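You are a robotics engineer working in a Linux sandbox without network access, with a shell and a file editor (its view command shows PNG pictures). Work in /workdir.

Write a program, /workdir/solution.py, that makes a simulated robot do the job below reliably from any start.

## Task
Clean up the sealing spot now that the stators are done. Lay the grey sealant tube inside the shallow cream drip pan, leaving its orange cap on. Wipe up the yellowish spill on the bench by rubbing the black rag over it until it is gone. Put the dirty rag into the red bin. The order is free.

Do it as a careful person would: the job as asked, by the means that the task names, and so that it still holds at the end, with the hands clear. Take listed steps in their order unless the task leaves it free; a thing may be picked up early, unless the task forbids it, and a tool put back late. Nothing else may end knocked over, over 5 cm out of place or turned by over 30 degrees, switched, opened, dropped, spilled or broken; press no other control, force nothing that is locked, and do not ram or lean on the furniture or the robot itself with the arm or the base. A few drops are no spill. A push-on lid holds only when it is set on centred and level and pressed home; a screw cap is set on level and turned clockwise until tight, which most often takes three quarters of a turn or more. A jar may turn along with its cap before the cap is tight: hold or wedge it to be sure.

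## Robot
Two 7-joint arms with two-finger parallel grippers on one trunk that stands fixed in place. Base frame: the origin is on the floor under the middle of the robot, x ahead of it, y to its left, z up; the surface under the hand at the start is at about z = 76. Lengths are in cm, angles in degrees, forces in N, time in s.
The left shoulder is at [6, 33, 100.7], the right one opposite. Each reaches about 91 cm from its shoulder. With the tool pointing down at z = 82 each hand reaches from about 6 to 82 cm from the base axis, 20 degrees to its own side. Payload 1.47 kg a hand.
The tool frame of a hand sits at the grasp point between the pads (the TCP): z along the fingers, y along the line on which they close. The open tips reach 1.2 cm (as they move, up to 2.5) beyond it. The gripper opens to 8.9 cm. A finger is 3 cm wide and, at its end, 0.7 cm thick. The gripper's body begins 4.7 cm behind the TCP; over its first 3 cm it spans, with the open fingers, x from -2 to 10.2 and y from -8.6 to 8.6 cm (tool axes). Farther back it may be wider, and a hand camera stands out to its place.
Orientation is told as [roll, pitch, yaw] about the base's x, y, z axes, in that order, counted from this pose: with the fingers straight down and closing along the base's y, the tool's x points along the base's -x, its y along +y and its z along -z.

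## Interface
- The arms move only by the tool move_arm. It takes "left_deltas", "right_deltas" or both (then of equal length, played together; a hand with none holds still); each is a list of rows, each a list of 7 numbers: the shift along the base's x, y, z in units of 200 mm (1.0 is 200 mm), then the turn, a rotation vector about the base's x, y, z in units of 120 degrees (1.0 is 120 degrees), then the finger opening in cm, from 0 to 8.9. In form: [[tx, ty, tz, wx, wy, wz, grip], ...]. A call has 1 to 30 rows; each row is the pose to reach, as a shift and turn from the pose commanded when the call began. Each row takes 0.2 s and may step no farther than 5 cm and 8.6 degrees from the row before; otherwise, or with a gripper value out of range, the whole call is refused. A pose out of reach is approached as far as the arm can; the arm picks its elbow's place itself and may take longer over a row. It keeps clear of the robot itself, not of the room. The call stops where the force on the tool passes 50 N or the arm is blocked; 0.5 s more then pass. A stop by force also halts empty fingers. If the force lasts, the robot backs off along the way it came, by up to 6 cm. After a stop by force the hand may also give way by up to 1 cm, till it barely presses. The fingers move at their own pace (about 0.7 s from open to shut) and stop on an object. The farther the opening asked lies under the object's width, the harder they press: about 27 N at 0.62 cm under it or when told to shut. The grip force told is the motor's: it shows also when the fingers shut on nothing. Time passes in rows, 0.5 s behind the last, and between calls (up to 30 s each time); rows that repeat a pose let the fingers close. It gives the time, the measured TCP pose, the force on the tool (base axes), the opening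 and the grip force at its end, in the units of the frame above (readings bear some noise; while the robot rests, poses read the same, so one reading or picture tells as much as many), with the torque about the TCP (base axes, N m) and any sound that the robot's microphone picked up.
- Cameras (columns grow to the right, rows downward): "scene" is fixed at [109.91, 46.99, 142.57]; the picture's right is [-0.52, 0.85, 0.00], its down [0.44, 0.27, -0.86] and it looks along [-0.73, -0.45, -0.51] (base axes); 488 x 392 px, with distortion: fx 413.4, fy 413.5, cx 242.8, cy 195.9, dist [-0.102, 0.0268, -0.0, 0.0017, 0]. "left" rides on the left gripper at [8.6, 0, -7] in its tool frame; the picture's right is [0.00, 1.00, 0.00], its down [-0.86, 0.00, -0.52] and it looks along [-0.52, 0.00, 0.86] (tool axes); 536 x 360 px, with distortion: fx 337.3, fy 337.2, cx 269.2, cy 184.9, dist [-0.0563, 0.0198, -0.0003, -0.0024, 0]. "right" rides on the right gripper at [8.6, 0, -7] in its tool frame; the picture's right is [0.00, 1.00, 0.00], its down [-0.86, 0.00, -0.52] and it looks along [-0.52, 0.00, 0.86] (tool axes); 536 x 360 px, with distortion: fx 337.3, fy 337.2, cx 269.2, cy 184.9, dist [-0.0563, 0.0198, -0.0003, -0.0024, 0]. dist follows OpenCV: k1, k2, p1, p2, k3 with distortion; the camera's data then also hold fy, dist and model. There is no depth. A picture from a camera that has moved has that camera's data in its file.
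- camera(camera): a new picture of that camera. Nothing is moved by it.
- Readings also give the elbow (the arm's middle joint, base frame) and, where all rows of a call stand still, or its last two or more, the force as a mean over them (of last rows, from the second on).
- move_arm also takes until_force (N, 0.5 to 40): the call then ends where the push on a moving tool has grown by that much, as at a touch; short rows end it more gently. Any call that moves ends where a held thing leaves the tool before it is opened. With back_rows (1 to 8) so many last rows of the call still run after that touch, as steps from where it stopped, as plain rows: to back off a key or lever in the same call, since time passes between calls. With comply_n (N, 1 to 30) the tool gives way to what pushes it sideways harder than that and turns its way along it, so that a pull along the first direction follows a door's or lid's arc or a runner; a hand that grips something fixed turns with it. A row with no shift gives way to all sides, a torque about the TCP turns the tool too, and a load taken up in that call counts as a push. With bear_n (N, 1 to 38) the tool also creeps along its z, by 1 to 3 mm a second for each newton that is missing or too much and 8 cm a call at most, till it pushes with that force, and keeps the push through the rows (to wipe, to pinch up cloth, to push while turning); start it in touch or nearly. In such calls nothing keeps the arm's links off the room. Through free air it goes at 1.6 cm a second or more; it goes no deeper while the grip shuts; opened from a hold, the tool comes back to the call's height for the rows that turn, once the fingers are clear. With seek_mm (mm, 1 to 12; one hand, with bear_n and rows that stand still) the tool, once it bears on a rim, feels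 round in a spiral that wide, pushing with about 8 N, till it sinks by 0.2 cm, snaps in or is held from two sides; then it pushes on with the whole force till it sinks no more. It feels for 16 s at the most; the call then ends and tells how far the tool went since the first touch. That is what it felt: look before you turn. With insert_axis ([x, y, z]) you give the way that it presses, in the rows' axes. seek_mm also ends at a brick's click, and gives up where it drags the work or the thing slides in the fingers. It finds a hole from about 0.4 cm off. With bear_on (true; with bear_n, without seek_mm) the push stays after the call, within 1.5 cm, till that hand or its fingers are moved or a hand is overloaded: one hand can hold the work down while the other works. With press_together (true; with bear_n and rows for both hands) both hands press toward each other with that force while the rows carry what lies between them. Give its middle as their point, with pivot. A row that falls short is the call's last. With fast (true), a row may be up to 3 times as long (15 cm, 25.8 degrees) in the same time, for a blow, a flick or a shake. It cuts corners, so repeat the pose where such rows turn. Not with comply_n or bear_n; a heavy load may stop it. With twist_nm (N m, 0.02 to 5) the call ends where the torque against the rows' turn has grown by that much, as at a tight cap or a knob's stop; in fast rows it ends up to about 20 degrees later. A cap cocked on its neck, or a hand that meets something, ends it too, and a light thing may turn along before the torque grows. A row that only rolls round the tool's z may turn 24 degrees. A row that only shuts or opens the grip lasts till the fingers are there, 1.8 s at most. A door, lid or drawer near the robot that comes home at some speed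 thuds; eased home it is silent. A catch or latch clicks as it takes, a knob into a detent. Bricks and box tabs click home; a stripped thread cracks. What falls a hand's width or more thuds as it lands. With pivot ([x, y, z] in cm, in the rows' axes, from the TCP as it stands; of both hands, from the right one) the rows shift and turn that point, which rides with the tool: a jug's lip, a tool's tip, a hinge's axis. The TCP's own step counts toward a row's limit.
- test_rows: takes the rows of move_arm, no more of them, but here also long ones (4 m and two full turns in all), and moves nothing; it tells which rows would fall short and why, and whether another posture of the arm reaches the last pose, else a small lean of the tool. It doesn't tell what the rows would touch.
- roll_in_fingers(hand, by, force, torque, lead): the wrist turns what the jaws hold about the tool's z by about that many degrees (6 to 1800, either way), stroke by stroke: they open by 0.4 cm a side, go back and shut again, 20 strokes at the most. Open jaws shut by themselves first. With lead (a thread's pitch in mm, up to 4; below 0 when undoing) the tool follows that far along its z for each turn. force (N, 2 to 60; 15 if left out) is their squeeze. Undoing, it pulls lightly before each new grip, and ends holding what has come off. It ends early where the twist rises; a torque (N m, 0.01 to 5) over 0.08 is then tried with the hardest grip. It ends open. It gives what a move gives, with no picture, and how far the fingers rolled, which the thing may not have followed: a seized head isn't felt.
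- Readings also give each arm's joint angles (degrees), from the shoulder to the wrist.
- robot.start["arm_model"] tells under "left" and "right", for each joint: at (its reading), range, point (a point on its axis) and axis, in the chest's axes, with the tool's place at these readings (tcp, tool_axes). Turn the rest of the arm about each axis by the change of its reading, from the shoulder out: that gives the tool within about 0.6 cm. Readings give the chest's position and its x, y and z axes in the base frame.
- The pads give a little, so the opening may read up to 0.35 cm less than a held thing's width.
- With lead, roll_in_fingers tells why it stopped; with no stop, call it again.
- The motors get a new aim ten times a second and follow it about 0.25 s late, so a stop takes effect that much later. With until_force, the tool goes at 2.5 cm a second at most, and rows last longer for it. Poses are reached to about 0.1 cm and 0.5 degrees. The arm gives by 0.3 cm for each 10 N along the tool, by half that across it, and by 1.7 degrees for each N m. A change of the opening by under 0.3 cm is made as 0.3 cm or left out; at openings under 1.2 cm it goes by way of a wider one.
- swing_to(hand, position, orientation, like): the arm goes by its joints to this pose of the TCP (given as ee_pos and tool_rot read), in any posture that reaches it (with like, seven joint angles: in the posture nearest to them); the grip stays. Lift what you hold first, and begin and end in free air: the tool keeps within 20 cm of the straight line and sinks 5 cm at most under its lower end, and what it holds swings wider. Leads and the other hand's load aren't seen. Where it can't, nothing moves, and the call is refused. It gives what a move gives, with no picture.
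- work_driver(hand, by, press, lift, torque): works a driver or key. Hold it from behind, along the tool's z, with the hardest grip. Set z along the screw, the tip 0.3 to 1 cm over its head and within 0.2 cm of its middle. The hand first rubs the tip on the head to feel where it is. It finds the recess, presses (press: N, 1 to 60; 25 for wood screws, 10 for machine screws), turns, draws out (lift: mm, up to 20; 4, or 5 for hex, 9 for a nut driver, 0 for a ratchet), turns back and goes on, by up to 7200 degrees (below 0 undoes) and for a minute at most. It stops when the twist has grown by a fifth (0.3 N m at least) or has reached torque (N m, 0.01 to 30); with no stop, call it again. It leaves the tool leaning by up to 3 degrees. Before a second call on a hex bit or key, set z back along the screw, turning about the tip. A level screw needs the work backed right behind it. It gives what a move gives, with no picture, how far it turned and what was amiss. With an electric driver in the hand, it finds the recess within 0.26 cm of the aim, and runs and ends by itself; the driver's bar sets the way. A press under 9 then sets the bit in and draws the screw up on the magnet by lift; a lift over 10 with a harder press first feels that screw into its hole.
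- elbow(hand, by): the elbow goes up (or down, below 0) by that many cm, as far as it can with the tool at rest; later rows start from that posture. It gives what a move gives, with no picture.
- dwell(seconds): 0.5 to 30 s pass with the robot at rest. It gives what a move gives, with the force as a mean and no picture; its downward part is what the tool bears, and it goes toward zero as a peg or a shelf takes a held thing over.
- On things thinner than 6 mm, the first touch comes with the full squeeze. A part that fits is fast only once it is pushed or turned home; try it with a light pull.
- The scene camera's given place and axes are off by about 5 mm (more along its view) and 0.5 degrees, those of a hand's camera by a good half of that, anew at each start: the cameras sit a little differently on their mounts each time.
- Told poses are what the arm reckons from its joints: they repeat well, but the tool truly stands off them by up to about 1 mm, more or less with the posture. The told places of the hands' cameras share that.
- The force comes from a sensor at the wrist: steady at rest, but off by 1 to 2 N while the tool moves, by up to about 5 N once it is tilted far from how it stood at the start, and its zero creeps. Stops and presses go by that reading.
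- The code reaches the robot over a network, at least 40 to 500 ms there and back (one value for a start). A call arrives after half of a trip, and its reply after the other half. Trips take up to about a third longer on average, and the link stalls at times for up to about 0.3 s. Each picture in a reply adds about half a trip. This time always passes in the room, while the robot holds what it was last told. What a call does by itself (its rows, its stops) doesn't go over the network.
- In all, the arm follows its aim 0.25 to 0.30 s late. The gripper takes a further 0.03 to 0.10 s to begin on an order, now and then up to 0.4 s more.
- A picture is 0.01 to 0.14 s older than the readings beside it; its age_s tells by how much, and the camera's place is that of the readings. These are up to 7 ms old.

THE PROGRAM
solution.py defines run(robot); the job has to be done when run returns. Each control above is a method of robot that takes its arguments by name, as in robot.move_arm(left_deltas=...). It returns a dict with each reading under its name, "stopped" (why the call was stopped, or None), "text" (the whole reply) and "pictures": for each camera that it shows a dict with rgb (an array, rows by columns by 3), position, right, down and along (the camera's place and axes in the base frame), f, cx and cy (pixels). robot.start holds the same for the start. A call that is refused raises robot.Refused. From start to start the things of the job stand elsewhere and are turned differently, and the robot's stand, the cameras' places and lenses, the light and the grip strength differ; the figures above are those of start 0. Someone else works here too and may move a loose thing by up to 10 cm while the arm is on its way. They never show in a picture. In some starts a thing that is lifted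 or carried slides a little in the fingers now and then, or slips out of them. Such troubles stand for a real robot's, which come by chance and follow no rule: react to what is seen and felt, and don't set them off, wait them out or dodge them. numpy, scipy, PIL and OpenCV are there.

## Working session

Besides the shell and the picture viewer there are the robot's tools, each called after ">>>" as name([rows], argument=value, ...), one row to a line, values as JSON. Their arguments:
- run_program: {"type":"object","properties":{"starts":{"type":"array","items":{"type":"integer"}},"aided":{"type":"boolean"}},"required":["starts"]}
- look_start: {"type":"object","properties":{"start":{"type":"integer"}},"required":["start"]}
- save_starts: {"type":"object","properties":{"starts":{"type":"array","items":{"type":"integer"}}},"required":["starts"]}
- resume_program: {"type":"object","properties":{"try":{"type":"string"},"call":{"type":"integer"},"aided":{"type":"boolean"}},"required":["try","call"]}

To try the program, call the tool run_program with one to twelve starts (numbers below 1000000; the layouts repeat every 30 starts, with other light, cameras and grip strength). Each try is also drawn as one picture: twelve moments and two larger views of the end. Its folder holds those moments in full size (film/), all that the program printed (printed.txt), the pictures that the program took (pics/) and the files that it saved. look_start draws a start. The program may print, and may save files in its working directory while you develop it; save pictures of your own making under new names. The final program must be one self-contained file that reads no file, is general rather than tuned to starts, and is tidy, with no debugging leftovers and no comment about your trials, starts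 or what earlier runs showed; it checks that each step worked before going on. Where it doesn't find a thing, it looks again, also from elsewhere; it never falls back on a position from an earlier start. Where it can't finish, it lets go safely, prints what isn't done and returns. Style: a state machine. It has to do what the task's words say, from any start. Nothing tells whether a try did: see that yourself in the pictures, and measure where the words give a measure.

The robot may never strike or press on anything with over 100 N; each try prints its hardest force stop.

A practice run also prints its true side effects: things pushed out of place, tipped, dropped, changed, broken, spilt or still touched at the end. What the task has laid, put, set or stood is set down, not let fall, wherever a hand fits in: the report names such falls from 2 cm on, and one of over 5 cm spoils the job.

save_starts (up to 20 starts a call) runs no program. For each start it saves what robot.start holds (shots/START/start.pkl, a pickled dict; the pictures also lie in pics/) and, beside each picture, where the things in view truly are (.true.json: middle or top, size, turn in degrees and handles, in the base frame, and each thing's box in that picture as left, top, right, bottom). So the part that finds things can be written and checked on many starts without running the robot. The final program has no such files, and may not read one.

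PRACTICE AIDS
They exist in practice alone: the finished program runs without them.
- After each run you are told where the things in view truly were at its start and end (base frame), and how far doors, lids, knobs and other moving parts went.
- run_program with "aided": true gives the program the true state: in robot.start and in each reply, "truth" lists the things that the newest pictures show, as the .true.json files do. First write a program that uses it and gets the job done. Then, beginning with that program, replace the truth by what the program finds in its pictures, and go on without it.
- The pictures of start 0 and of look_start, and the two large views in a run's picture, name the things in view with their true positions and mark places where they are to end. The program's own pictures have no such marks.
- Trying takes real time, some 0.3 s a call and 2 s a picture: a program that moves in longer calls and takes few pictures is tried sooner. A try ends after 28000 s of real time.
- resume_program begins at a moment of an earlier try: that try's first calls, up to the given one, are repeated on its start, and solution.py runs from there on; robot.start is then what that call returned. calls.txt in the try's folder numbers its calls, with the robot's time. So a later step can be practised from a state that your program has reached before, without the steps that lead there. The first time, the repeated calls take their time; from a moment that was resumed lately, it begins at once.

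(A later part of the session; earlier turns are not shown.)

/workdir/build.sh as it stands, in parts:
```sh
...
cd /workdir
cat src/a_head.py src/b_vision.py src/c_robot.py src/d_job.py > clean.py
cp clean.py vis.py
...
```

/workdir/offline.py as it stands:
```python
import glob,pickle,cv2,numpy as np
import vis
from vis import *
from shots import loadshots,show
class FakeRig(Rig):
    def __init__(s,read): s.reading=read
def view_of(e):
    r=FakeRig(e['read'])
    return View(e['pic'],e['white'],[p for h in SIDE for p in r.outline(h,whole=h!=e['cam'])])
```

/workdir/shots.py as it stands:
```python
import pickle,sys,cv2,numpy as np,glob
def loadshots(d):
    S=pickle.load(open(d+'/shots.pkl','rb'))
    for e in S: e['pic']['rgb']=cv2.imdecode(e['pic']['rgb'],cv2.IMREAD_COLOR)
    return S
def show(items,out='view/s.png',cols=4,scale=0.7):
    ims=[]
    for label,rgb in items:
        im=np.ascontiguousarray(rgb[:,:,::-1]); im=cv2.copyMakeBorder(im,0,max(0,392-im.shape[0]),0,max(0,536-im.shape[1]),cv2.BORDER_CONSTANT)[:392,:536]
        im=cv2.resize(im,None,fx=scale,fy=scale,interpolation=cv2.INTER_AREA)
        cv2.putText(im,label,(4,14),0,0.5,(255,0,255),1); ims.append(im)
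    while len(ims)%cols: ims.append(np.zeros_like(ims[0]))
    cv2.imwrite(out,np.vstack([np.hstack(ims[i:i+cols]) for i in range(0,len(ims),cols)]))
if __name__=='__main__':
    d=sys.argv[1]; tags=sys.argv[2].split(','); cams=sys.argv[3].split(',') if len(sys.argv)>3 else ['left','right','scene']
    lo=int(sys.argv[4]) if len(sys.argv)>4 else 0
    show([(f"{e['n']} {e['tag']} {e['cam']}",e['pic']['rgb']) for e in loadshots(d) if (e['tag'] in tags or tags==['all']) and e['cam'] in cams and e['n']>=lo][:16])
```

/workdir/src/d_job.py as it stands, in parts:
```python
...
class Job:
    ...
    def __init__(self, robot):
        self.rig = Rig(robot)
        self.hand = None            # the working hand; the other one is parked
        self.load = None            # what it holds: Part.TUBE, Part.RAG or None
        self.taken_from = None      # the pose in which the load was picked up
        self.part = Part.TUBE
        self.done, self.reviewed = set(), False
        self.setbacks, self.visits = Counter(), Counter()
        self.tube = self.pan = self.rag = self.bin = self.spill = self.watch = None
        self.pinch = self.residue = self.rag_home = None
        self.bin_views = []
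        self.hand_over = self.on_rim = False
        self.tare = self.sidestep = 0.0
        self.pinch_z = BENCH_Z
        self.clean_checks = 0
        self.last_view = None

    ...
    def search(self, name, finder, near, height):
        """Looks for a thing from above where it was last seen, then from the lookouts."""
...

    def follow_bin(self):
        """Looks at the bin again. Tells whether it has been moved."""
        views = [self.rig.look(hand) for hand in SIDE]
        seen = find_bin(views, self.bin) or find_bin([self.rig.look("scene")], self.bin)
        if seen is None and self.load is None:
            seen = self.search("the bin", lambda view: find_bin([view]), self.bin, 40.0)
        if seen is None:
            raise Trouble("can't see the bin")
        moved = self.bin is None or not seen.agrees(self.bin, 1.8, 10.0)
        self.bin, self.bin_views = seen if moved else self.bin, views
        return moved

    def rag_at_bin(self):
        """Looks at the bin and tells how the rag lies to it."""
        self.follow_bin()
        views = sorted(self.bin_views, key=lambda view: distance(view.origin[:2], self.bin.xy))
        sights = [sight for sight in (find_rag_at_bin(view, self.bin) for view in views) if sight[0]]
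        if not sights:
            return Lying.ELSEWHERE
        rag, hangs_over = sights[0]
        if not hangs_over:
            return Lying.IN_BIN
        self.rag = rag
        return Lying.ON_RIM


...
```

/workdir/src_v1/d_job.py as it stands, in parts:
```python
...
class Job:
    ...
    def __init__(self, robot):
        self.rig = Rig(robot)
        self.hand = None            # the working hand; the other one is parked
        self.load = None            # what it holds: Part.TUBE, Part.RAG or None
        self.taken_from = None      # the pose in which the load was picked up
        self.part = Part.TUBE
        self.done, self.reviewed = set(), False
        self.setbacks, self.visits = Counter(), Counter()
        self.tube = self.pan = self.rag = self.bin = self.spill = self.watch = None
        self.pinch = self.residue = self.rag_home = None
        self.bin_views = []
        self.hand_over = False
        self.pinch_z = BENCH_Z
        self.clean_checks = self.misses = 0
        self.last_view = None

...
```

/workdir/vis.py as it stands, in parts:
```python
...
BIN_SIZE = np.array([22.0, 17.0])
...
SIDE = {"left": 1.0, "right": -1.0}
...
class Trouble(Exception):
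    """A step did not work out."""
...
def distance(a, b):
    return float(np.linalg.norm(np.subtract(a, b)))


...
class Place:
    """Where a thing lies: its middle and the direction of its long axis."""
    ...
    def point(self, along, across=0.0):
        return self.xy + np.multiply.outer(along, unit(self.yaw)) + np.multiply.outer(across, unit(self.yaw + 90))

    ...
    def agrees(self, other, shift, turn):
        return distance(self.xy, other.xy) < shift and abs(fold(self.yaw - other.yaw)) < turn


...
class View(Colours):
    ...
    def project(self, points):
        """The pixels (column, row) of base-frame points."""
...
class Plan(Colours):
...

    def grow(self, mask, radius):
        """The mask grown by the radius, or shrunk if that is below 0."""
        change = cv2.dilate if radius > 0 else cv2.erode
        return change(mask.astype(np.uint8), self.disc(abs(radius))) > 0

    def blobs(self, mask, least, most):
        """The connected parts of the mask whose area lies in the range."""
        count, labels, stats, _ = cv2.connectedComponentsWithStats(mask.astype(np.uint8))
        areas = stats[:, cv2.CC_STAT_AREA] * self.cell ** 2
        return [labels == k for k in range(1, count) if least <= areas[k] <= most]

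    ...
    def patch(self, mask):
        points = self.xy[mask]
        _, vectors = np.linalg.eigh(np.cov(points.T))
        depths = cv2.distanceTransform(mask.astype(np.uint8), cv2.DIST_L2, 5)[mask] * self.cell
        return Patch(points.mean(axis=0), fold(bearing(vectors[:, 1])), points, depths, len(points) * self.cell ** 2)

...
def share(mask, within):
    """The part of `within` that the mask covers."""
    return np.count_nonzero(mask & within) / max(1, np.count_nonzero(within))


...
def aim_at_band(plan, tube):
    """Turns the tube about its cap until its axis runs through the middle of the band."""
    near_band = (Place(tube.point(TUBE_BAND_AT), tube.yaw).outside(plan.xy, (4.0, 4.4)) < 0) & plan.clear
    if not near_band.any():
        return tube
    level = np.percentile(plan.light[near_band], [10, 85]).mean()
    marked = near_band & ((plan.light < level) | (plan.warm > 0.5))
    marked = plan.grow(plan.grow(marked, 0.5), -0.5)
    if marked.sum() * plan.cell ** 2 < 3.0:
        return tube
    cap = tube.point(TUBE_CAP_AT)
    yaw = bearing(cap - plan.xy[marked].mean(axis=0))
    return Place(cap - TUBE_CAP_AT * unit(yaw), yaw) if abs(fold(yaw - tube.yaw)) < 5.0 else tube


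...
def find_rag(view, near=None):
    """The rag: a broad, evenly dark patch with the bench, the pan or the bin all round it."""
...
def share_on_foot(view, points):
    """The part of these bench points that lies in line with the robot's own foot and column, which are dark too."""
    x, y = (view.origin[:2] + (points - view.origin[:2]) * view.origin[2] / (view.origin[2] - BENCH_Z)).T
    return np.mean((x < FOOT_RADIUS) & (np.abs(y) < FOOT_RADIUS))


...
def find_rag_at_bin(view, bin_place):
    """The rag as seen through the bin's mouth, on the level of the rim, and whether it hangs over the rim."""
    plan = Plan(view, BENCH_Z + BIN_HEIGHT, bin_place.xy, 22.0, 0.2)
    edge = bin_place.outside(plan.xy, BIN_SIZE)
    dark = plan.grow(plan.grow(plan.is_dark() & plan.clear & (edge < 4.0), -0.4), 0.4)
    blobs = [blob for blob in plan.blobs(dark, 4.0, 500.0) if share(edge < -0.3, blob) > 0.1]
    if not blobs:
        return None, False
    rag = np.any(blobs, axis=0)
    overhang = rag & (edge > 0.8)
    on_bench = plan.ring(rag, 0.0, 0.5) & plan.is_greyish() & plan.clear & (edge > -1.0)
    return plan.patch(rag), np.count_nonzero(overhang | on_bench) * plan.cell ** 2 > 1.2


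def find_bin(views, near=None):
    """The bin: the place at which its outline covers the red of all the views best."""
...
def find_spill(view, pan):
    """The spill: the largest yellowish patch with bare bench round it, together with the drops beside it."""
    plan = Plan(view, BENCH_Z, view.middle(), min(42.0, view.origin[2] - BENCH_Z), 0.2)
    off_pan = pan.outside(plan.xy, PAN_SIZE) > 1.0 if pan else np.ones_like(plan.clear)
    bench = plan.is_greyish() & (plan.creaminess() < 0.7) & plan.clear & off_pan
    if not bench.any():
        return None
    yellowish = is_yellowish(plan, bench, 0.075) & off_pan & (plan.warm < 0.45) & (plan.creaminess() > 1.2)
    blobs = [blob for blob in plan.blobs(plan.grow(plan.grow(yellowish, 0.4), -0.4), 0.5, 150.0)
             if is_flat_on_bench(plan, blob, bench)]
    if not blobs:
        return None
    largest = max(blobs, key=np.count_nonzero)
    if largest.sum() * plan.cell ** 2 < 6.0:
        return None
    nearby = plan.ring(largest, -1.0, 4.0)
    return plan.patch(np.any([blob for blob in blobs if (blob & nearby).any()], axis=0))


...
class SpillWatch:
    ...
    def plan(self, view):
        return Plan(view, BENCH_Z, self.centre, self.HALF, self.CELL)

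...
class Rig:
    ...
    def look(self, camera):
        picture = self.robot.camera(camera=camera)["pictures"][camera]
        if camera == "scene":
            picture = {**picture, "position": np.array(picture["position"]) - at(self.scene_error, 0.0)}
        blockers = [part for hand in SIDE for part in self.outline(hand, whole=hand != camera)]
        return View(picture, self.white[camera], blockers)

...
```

```bash
cd /workdir && grep -n "TROUBLE\|^[A-Z]" runs/018_start47/log.txt | cut -c1-200; python3 - <<'E' 2>/dev/null
from offline import *
out=[]
S=loadshots('runs/018_start47')
for e in S:
    if e['cam']=='right' and e['tag'] in('seek_rag','take_rag') and e['n']>22:
        v=view_of(e); im=e['pic']['rgb'].copy(); a=find_rag(v) if e['tag']=='seek_rag' else None
        if a:
            px=v.project(np.c_[a.points,np.full(len(a.points),77.2)])[a.depths<0.4]
            for u,w in px.astype(int): cv2.circle(im,(int(u),int(w)),1,(0,255,0),-1)
        out.append((f"{e['n']} {e['tag']} {np.round(v.origin)} {share_on_foot(v,a.points) if a else 0:.2f}",im))
show(out[:12],cols=4,scale=0.62)
E
```

```text
1:PREPARE tube None pan None rag None bin None spill None pinch None res None clean 0
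4:SEEK_RAG tube (50.1,-22.5,-3) pan (68.2,-13.7,-88) rag (50.0,-3.5,34) bin None spill (60.8,-34.0,-72) pinch None res None clean 0
7:TAKE_RAG tube (50.1,-22.5,-3) pan (68.2,-13.7,-88) rag (50.1,-3.3,32) bin (48.7,25.1,95) spill (60.8,-34.0,-72) pinch (50.0,-3.5,32) res None clean 0
16:RECOVER tube (50.1,-22.5,-3) pan (68.2,-13.7,-88) rag (50.1,-3.3,32) bin (48.7,25.1,95) spill (60.8,-34.0,-72) pinch (50.0,-3.5,32) res None clean 0
23:SEEK_RAG tube (50.1,-22.5,-3) pan (68.2,-13.7,-88) rag (50.1,-3.3,32) bin (48.7,25.1,95) spill (60.8,-34.0,-72) pinch (50.0,-3.5,32) res None clean 0
28:TAKE_RAG tube (50.1,-22.5,-3) pan (68.2,-13.7,-88) rag (45.6,-4.0,-22) bin (48.7,25.1,95) spill (60.8,-34.0,-72) pinch (45.6,-4.3,-22) res None clean 0
33:BIN_RAG tube (50.1,-22.5,-3) pan (68.2,-13.7,-88) rag (45.6,-4.0,-22) bin (48.7,25.1,95) spill (60.8,-34.0,-72) pinch (45.6,-4.3,-22) res None clean 0
45:SEEK_RAG tube (50.1,-22.5,-3) pan (68.2,-13.7,-88) rag (48.7,25.1,95) bin (48.7,25.1,95) spill (60.8,-34.0,-72) pinch (45.6,-4.3,-22) res None clean 0
49:TAKE_RAG tube (50.1,-22.5,-3) pan (68.2,-13.7,-88) rag (52.1,23.5,-9) bin (48.7,25.1,95) spill (60.8,-34.0,-72) pinch (57.1,23.1,5) res None clean 0
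51:  TROUBLE Trouble('the rag is no longer where it was')
52:RECOVER tube (50.1,-22.5,-3) pan (68.2,-13.7,-88) rag (52.1,23.5,-9) bin (48.7,25.1,95) spill (60.8,-34.0,-72) pinch (57.1,23.1,5) res None clean 0
59:SEEK_RAG tube (50.1,-22.5,-3) pan (68.2,-13.7,-88) rag (52.1,23.5,-9) bin (48.7,25.1,95) spill (60.8,-34.0,-72) pinch (57.1,23.1,5) res None clean 0
60:FINISH tube (50.1,-22.5,-3) pan (68.2,-13.7,-88) rag (52.1,23.5,-9) bin (48.7,25.1,95) spill (60.8,-34.0,-72) pinch (57.1,23.1,5) res None clean 0
```

View /workdir/view/s.png

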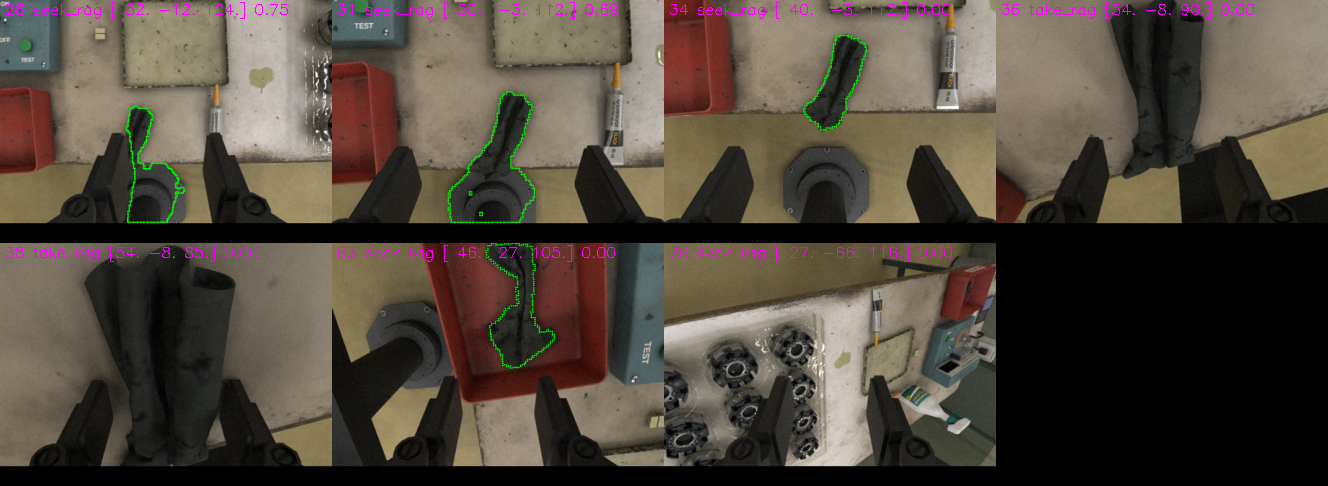

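```bash
cd /workdir && sed -n 33,52p runs/018_start47/log.txt | cut -c1-200; python3 - <<'E' 2>/dev/null
from offline import *
out=[]
S=loadshots('runs/018_start47')
b=Place(np.array([48.7,25.1]),95)
for e in S:
    if e['n'] in (62,63):
        v=view_of(e); im=e['pic']['rgb'].copy()
        r,h=find_rag_at_bin(v,b); print(e['n'],e['cam'],r and (r.xy,r.area),h)
        sg=np.array([[1,1],[1,-1],[-1,-1],[-1,1]])*BIN_SIZE/2
        for pl,c in ((b,(255,255,0)),(Place(np.array([48.0,25.1]),94),(0,255,255))):
            px=v.project(np.c_[pl.point(sg[:,0],sg[:,1]),np.full(4,83.5)]); cv2.polylines(im,[px.astype(np.int32)],True,c,1)
        if r:
            px=v.project(np.c_[r.points,np.full(len(r.points),83.5)])[r.depths<0.3]
            for u,w in px.astype(int): cv2.circle(im,(int(u),int(w)),1,(0,255,0),-1)
        out.append((f"{e['n']} {e['cam']}",im))
show(out,cols=2,scale=1.2)
E
```

```text
BIN_RAG tube (50.1,-22.5,-3) pan (68.2,-13.7,-88) rag (45.6,-4.0,-22) bin (48.7,25.1,95) spill (60.8,-34.0,-72) pinch (45.6,-4.3,-22) res None clean 0
    43 test_rows right hand would fall short: row 1, 2 (row 1: the arm is stretched; short by 4.7 cm and 16.0 degrees; no clear posture reaches the last pose from here
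    44 test_rows right hand would fall short: row 1, 2 (row 1: the arm is stretched; short by 4.6 cm and 13.0 degrees; no clear posture reaches the last pose from here
    45 test_rows every row is in reach
    46 move_arm r 2  t 61.5 [45.6, -4.3, 96.0] [0, 0, 158] F [-0.3, -0.4, -0.7] w 0.36 28.4 j [27, 4, 9, 113, -1, 63, 59]  
    47 move_arm r 15  t 65.3 [48.8, 25.1, 96.0] [0, 12, -95] F [0.4, 0.2, 0.2] w 0.36 28.2 j [40, 50, 26, 50, -14, 72, -27]  
    50 move_arm r 3  t 67.5 [48.7, 25.0, 92.1] [0, 12, -95] F [0.0, 0.0, 0.0] w 0.36 28.1 j [38, 50, 26, 58, -14, 65, -26]  
    53 move_arm r 3  t 69.7 [48.6, 25.1, 87.0] [0, 12, -95] F [0.0, 0.0, 0.2] w 0.36 27.8 j [38, 52, 25, 63, -15, 58, -26]  
    56 move_arm r 14 {'until_force': 4.0} t 74.2 [48.6, 25.0, 80.1] [0, 12, -95] F [0.0, 0.0, 0.0] w 0.36 28.3 j [38, 56, 23, 66, -16, 51, -26]  
    59 move_arm r 3  t 77.0 [48.6, 25.0, 80.2] [0, 12, -95] F [-0.1, 0.0, 0.0] w 4.44 0.0 j [38, 56, 23, 66, -16, 51, -26]  
    60 move_arm r 2  t 78.2 [48.5, 24.3, 83.6] [0, 12, -95] F [-0.1, 0.3, -0.3] w 4.44 0.1 j [37, 52, 24, 68, -15, 53, -26]  
    61 move_arm r 6  t 80.3 [45.2, 19.8, 96.0] [0, 12, -95] F [-0.3, 0.2, -0.2] w 4.44 0.0 j [31, 33, 28, 80, -10, 60, -27]  
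SEEK_RAG tube (50.1,-22.5,-3) pan (68.2,-13.7,-88) rag (48.7,25.1,95) bin (48.7,25.1,95) spill (60.8,-34.0,-72) pinch (45.6,-4.3,-22) res None clean 0
    64 move_arm r 3  t 82.7 [43.1, 17.0, 104.0] [0, 12, -95] F [-0.4, 0.1, 0.2] w 4.44 0.1 j [28, 23, 30, 81, -6, 69, -28]  
    65 swing_to r 0  t 86.6 [36.0, -62.0, 110.0] [35, 0, 0] F [0.2, 0.0, 0.0] w 4.44 0.0 j [75, -74, -61, 80, -36, 124, -175]  
    66 swing_to l 0  t 91.6 [48.2, 12.0, 113.5] [0, 31, -180] F [-0.1, -0.6, -0.5] w 8.88 0.1 j [31, -21, 2, 121, -19, 55, 41]  
TAKE_RAG tube (50.1,-22.5,-3) pan (68.2,-13.7,-88) rag (52.1,23.5,-9) bin (48.7,25.1,95) spill (60.8,-34.0,-72) pinch (57.1,23.1,5) res None clean 0
    67 move_arm l 8  t 94.0 [57.1, 23.1, 91.0] [0, 0, -175] F [-0.2, -0.1, -0.1] w 6.48 0.0 j [22, 13, -12, 110, 3, 57, 13]  
  TROUBLE Trouble('the rag is no longer where it was')
RECOVER tube (50.1,-22.5,-3) pan (68.2,-13.7,-88) rag (52.1,23.5,-9) bin (48.7,25.1,95) spill (60.8,-34.0,-72) pinch (57.1,23.1,5) res None clean 0
62 left (array([45.23984962, 28.41060986]), 47.88000000000001) False
63 right (array([52.12933071, 23.49685039]), 81.28000000000002) True
```

View /workdir/view/s.png

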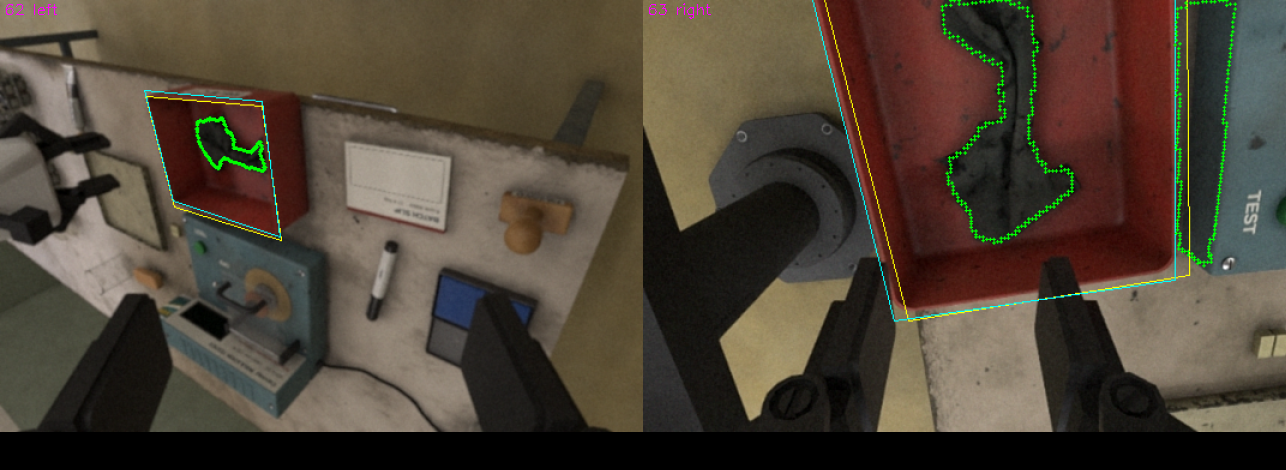

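```bash
cd /workdir && python3 - <<'E'
p='src/b_vision.py'; s=open(p).read()
old="    blobs = [blob for blob in plan.blobs(dark, 4.0, 500.0) if share(edge < -0.3, blob) > 0.1]\n"
new="    blobs = [blob for blob in plan.blobs(dark, 4.0, 500.0) if plan.area(blob & (edge < -1.5)) > 1.0]\n"
assert old in s; s=s.replace(old,new)
old="np.count_nonzero(overhang | on_bench) * plan.cell ** 2 > 1.2"
assert old in s; s=s.replace(old,"plan.area(overhang | on_bench) > 1.2")
old="    if marked.sum() * plan.cell ** 2 < 3.0:"
assert old in s; s=s.replace(old,"    if plan.area(marked) < 3.0:")
old="    if largest.sum() * plan.cell ** 2 < 6.0:"
assert old in s; s=s.replace(old,"    if plan.area(largest) < 6.0:")
old="points, depths, len(points) * self.cell ** 2)"
assert old in s; s=s.replace(old,"points, depths, self.area(mask))")
old='''    def grow(self, mask, radius):'''
s=s.replace(old,'''    def area(self, mask):
        return np.count_nonzero(mask) * self.cell ** 2

'''+old)
open(p,'w').write(s)
E
cp vis.py vis_old.py; ./build.sh dev; cat > bincheck.py <<'E'
from offline import *
import vis, vis_old, re
rng=np.random.default_rng(0)
for d in sorted(glob.glob('runs/*')):
    try: S=loadshots(d); L=open(d+'/log.txt').read()
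    except Exception: continue
    m=re.findall(r'bin \(([-\d.]+),([-\d.]+),([-\d]+)\)',L)
    if not m: continue
    b=Place(np.array([float(m[-1][0]),float(m[-1][1])]),float(m[-1][2]))
    for i,e in enumerate(S[:-1]):
        f=S[i+1]
        if e['tag']=='seek_rag' and e['cam']=='left' and f['cam']=='right' and f['n']==e['n']+1:
            views=sorted([view_of(e),view_of(f)],key=lambda v:distance(v.origin[:2],b.xy))
            res=[]
            for mod in (vis_old,vis):
                r=''
                for off in ([0,0],[.9,0],[-.9,0],[0,.9],[0,-.9]):
                    bb=Place(b.xy+off,b.yaw)
                    s=[x for x in (mod.find_rag_at_bin(v,bb) for v in views) if x[0]]
                    r+='-' if not s else 'R' if s[0][1] else 'i'
                res.append(r)
            if not(res[0]==res[1] and res[0] in('-----','iiiii')): print(d,e['n'],*res)
E
timeout 570 python3 bincheck.py 2>/dev/null
```

```text
1308 clean.py
runs/010_start3 89 iiRii iiiii
runs/011_start1 91 iRiii iiiii
runs/011_start12 93 iRiii iiiii
runs/011_start14 30 -R--- -----
runs/011_start14 89 iiRiR iiiii
runs/011_start15 74 -R--- -----
runs/011_start16 119 -R--- -----
runs/011_start16 129 -R--- -----
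runs/011_start16 139 -R--- -----
runs/011_start16 149 -R--- -----
runs/011_start16 159 -R--- -----
runs/011_start16 169 -R--- -----
runs/011_start17 30 -i--- -----
runs/011_start17 91 iiRii iiiii
runs/011_start18 30 -R--- -----
runs/011_start9 30 -R--- -----
runs/011_start9 89 iRiii iiiii
runs/012_start26 4 ---R- -----
runs/012_start26 23 ---R- -----
runs/012_start26 59 RiRiR iiiii
runs/012_start27 38 RRRRR RRRRR
runs/012_start27 48 RRRRR RRRRR
runs/012_start27 58 RRRRR RRRRR
runs/012_start27 68 RRRRR RRRRR
runs/012_start28 52 iRiii iiiii
runs/013_start27 39 RRRRR RRRRR
runs/013_start27 68 iiRii iiiii
runs/013_start32 4 RR-RR -R---
runs/013_start32 39 RRRRR RRRRR
runs/013_start32 69 RiiRR iiiii
runs/013_start32 82 iRiii iiiii
runs/013_start33 4 -R--- -----
runs/013_start33 43 RRRRR RRRRR
runs/013_start33 69 iRRii iiiii
runs/013_start34 115 iiRii iiiii
runs/013_start35 35 ----R -----
runs/013_start35 135 -R--- -----
runs/014_start35 35 ----R -----
runs/014_start35 60 -R--R -----
runs/015_start1009 97 iiRii iiiii
runs/015_start1013 35 -R--- -----
runs/015_start1013 95 iRiii iiiii
runs/015_start1019 95 iiRii iiiii
runs/015_start1020 35 -R--- -----
runs/015_start1022 35 -R--- -----
runs/015_start1025 117 iiRii iiiii
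runs/015_start1027 97 iiRii iiiii
runs/015_start1030 97 iRRii iiiii
runs/015_start1031 35 -R--R -----
runs/015_start1031 95 iRiii iiiii
runs/016_start41 35 RRR-R ----R
runs/016_start41 95 iRiii iiiii
runs/016_start41 98 iiiiR iiiiR
runs/016_start42 92 iiRii iiiii
runs/016_start44 4 -R--- -----
runs/016_start44 27 -R--- -----
runs/016_start44 46 -R--- -----
runs/016_start44 85 iiRii iiiii
runs/017_start41 35 -R--- -----
runs/017_start41 95 iRiii iiiii
runs/017_start41 98 iRiii iiiii
runs/017_start41 144 iRiii iiiii
runs/017_start45 35 -R--- -----
runs/017_start45 95 iRiii iiiii
runs/017_start45 98 iRiii iiiii
runs/017_start45 103 iRiii iiiii
runs/017_start45 140 iRRii iiiii
runs/017_start46 35 -i--- -----
runs/017_start46 99 iRiii iiiii
runs/017_start46 134 iiRi- ---i-
runs/017_start46 200 iRiii iiiii
runs/018_start44 4 -R--- -----
runs/018_start44 27 -R--- -----
runs/018_start44 66 iiRii iiiii
runs/018_start47 4 -R--- -----
runs/018_start47 27 -R--- -----
runs/018_start47 62 RRiRR iRiii
runs/018_start47 75 iRiRi iiiii
runs/018_start48 4 -R--- -----
runs/018_start48 27 -R--- -----
runs/018_start48 68 iRiii iiiii
```

```bash
cd /workdir && python3 - <<'E' 2>/dev/null
from offline import *
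import re
out=[]
for d,n,off in (('013_start32',4,[.9,0]),('016_start41',35,[0,-.9]),('016_start41',98,[0,-.9]),('017_start46',134,[0,.9]),('018_start47',62,[.9,0])):
    d='runs/'+d; S=loadshots(d); L=open(d+'/log.txt').read()
    m=re.findall(r'bin \(([-\d.]+),([-\d.]+),([-\d]+)\)',L)
    b=Place(np.array([float(m[-1][0]),float(m[-1][1])])+off,float(m[-1][2]))
    es=[e for e in S if e['n'] in (n,n+1)]
    fresh=find_bin([view_of(e) for e in es],b); print(d,b,fresh)
    for e in es:
        v=view_of(e); im=e['pic']['rgb'].copy()
        r,h=find_rag_at_bin(v,b)
        if not r: continue
        sg=np.array([[1,1],[1,-1],[-1,-1],[-1,1]])*BIN_SIZE/2
        for pl,c in ((b,(255,255,0)),(fresh,(0,255,255))):
            px=v.project(np.c_[pl.point(sg[:,0],sg[:,1]),np.full(4,83.5)]); cv2.polylines(im,[px.astype(np.int32)],True,c,1)
        px=v.project(np.c_[r.points,np.full(len(r.points),83.5)])[r.depths<0.3]
        for u,w in px.astype(int): cv2.circle(im,(int(u),int(w)),1,(0,255,0),-1)
        out.append((f"{d[5:]} {e['n']} {e['cam']} {h} {r.area:.0f}",im))
show(out,cols=3,scale=0.8)
E
```

```text
runs/013_start32 Place(xy=array([50.8, 26.8]), yaw=90.0) Place(xy=array([48.18811262, 27.9881624 ]), yaw=90.0)
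runs/016_start41 Place(xy=array([39.1, 16.5]), yaw=86.0) Place(xy=array([39.43910775, 19.21956742]), yaw=87.5)
runs/016_start41 Place(xy=array([39.1, 16.5]), yaw=86.0) Place(xy=array([39.4822901 , 19.72494134]), yaw=86.75)
runs/017_start46 Place(xy=array([47.7, 33. ]), yaw=95.0) Place(xy=array([48.5 , 31.35]), yaw=93.0)
runs/018_start47 Place(xy=array([49.6, 25.1]), yaw=95.0) Place(xy=array([48.13794007, 25.28312311]), yaw=94.25)
```

View /workdir/view/s.png

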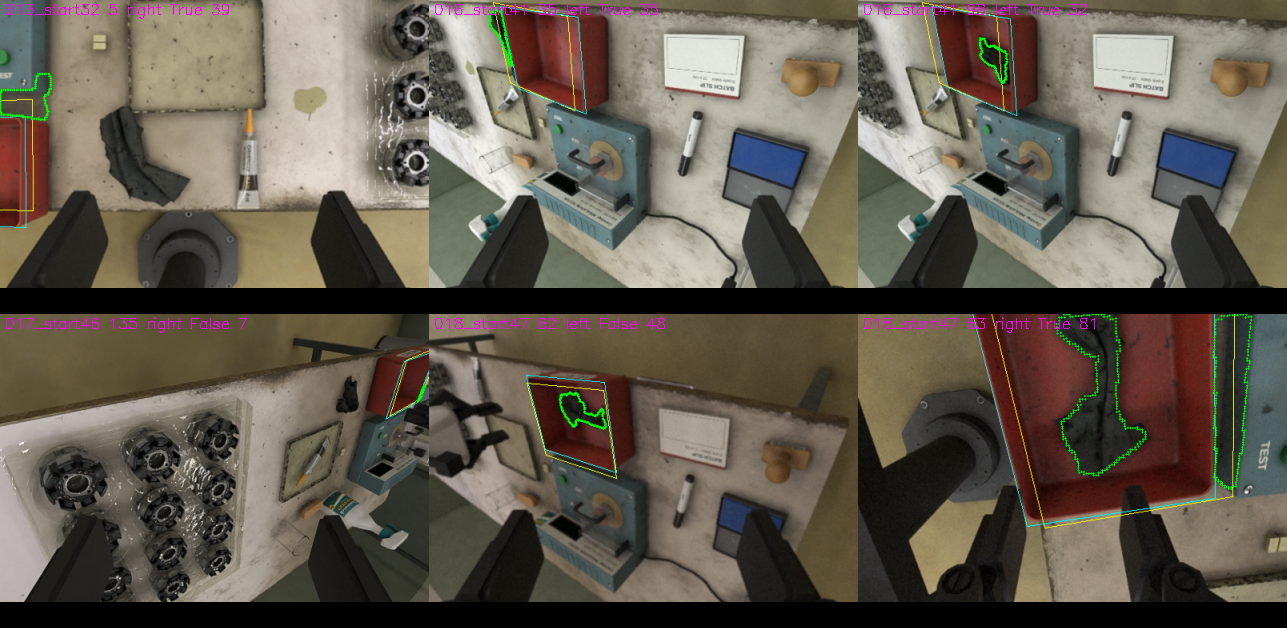

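```bash
cd /workdir && python3 - <<'E'
p='src/d_job.py'; s=open(p).read()
old=s[s.index("    def follow_bin(self):"):s.index("        sights = [sight for sight in")]
new='''    def see_bin(self):
        """Where the bin stands now, and what the hands' cameras show of it."""
        views = [self.rig.look(hand) for hand in SIDE]
        seen = find_bin(views, self.bin) or find_bin([self.rig.look("scene")], self.bin)
        if seen is None and self.load is None:
            seen = self.search("the bin", lambda view: find_bin([view]), self.bin, 40.0)
            views = [self.last_view]
        if seen is None:
            raise Trouble("can't see the bin")
        return seen, views

    def follow_bin(self):
        """Looks at the bin again. Tells whether it has been moved."""
        seen, _ = self.see_bin()
        moved = not seen.agrees(self.bin, 1.8, 10.0)
        if moved:
            self.bin = seen
        return moved

    def rag_at_bin(self):
        """Looks at the bin and tells how the rag lies to it."""
        self.bin, views = self.see_bin()
        views.sort(key=lambda view: distance(view.origin[:2], self.bin.xy))
'''
s=s.replace(old,new)
s=s.replace("        self.bin_views = []\n","")
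s=s.replace("        self.hand_over = self.on_rim = False\n","        self.hand_over = False\n")
open(p,'w').write(s)
p='src/b_vision.py'; s=open(p).read()
s=s.replace("plan.blobs(dark, 4.0, 500.0) if plan.area","plan.blobs(dark, 8.0, 500.0) if plan.area")
open(p,'w').write(s)
E
grep -n "on_rim\|bin_views\|sidestep\|tare" src/*.py | grep -v scen; sed -n 222,285p src/d_job.py
```

```text
src/d_job.py:45:    on_rim = rag.points[edge < edge.min() + 0.4]
src/d_job.py:46:    xy = on_rim[np.linalg.norm(on_rim - on_rim.mean(axis=0), axis=1).argmin()]
src/d_job.py:121:        self.tare = self.sidestep = 0.0
src/d_job.py:232:        self.tare = self.rig.weigh(self.hand)
src/d_job.py:236:        self.on_rim = bool(np.any(np.abs(beside) < 1.0))
src/d_job.py:239:        if len(beside) and not self.on_rim and beside.min() * beside.max() > 0:
src/d_job.py:240:            self.sidestep = -np.sign(beside[0]) * (TUBE_ROOM[1] / 2 + 1.2 - np.abs(beside).min())
src/d_job.py:248:        self.tube = Place(self.tube.point(0.0, self.sidestep), self.tube.yaw)
src/d_job.py:256:        self.straddle_tube(TUBE_HIGH_GRIP_Z if self.on_rim else TUBE_GRIP_Z)
src/d_job.py:261:        if self.rig.weigh(hand) - self.tare > TUBE_WEIGHT_LIMIT:
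            self.done.add(Part.TUBE)
            return State.CHOOSE
        return State.APPROACH_TUBE

    def approach_tube(self):
        """Comes down over the tube in stages, looking at it at each, and checks that the fingers have room."""
        self.rig.travel(self.hand, self.over_tube(BENCH_Z + 12.0), TUBE_OPENINGS[0])
        self.follow_tube()
        self.rig.move(self.hand, self.over_tube(BENCH_Z + 6.5))
        self.follow_pan()
        self.tare = self.rig.weigh(self.hand)
        self.follow_tube()
        rag = find_rag(self.last_view)
        beside = in_fingers_way(self.tube, rim_of(self.pan))
        self.on_rim = bool(np.any(np.abs(beside) < 1.0))
        if rag and not len(beside):
            beside = in_fingers_way(self.tube, rag.points)
        if len(beside) and not self.on_rim and beside.min() * beside.max() > 0:
            self.sidestep = -np.sign(beside[0]) * (TUBE_ROOM[1] / 2 + 1.2 - np.abs(beside).min())
            return State.FREE_TUBE
        return State.TAKE_TUBE

    def free_tube(self):
        """Slides the tube, loosely between the fingertips, away from the rim or the rag that lies against it."""
        self.straddle_tube(TUBE_HIGH_GRIP_Z)
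        self.rig.set_grip(self.hand, TUBE_WIDTHS[1])
        self.tube = Place(self.tube.point(0.0, self.sidestep), self.tube.yaw)
        self.rig.move(self.hand, self.over_tube(self.rig.height(self.hand)), step=0.7)
        self.release()
        return State.SEEK_TUBE

    def take_tube(self):
        """Grips the barrel, lifts it and weighs what came up."""
        hand = self.hand
        self.straddle_tube(TUBE_HIGH_GRIP_Z if self.on_rim else TUBE_GRIP_Z)
        self.rig.set_grip(hand, TUBE_SQUEEZE)
        self.load, self.taken_from = Part.TUBE, self.rig.pose(hand)
        self.check_held()
        self.rig.rise(hand, self.rig.height(hand) + TUBE_LIFT, step=1.5)
        if self.rig.weigh(hand) - self.tare > TUBE_WEIGHT_LIMIT:
            self.set_down()
            raise Trouble("something else came up with the tube")
        return State.LAY_TUBE

    def lay_tube(self):
        """Carries the tube low over the bench and lays it slantwise in the middle of the pan."""
        hand = self.hand
        level, floor_z = self.taken_from.position[2] + TUBE_LIFT, TUBE_GRIP_Z + PAN_FLOOR
        self.rig.rise(hand, level, step=1.5)
        self.follow_pan()
        self.rig.move(hand, self.pose_over_pan(level), step=2.5)
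        if self.follow_pan():
            return State.LAY_TUBE
        self.rig.touch(hand, floor_z - 1.0, 3.0)
        if self.follow_pan():
            return State.LAY_TUBE
        if self.rig.height(hand) > floor_z + 0.6:
            self.rig.touch(hand, floor_z, 8.0)
        self.check_held()
        self.release()
        self.tube = self.pan        # where to look for it now
        return State.SEEK_TUBE

    def over_tube(self, z):
```

```bash
cd /workdir && sed -i 's/        self.hand_over = False$/        self.hand_over = self.on_rim = False/' src/d_job.py && grep -n "hand_over" src/d_job.py && python3 mkscen.py 27=ragrim 32=ragrim2 33=ragrim3 47=ragedge 49=binmoved 46=reopen && ./build.sh dev src/f_scen.py && timeout 400 python3 fuzz.py 2>/dev/null | tail -8
```

```text
120:        self.hand_over = self.on_rim = False
401:            self.hand_over = True
433:            wanted = self.nearer_hand(self.bin.xy) if self.hand_over else self.hand
1314 clean.py
346
```

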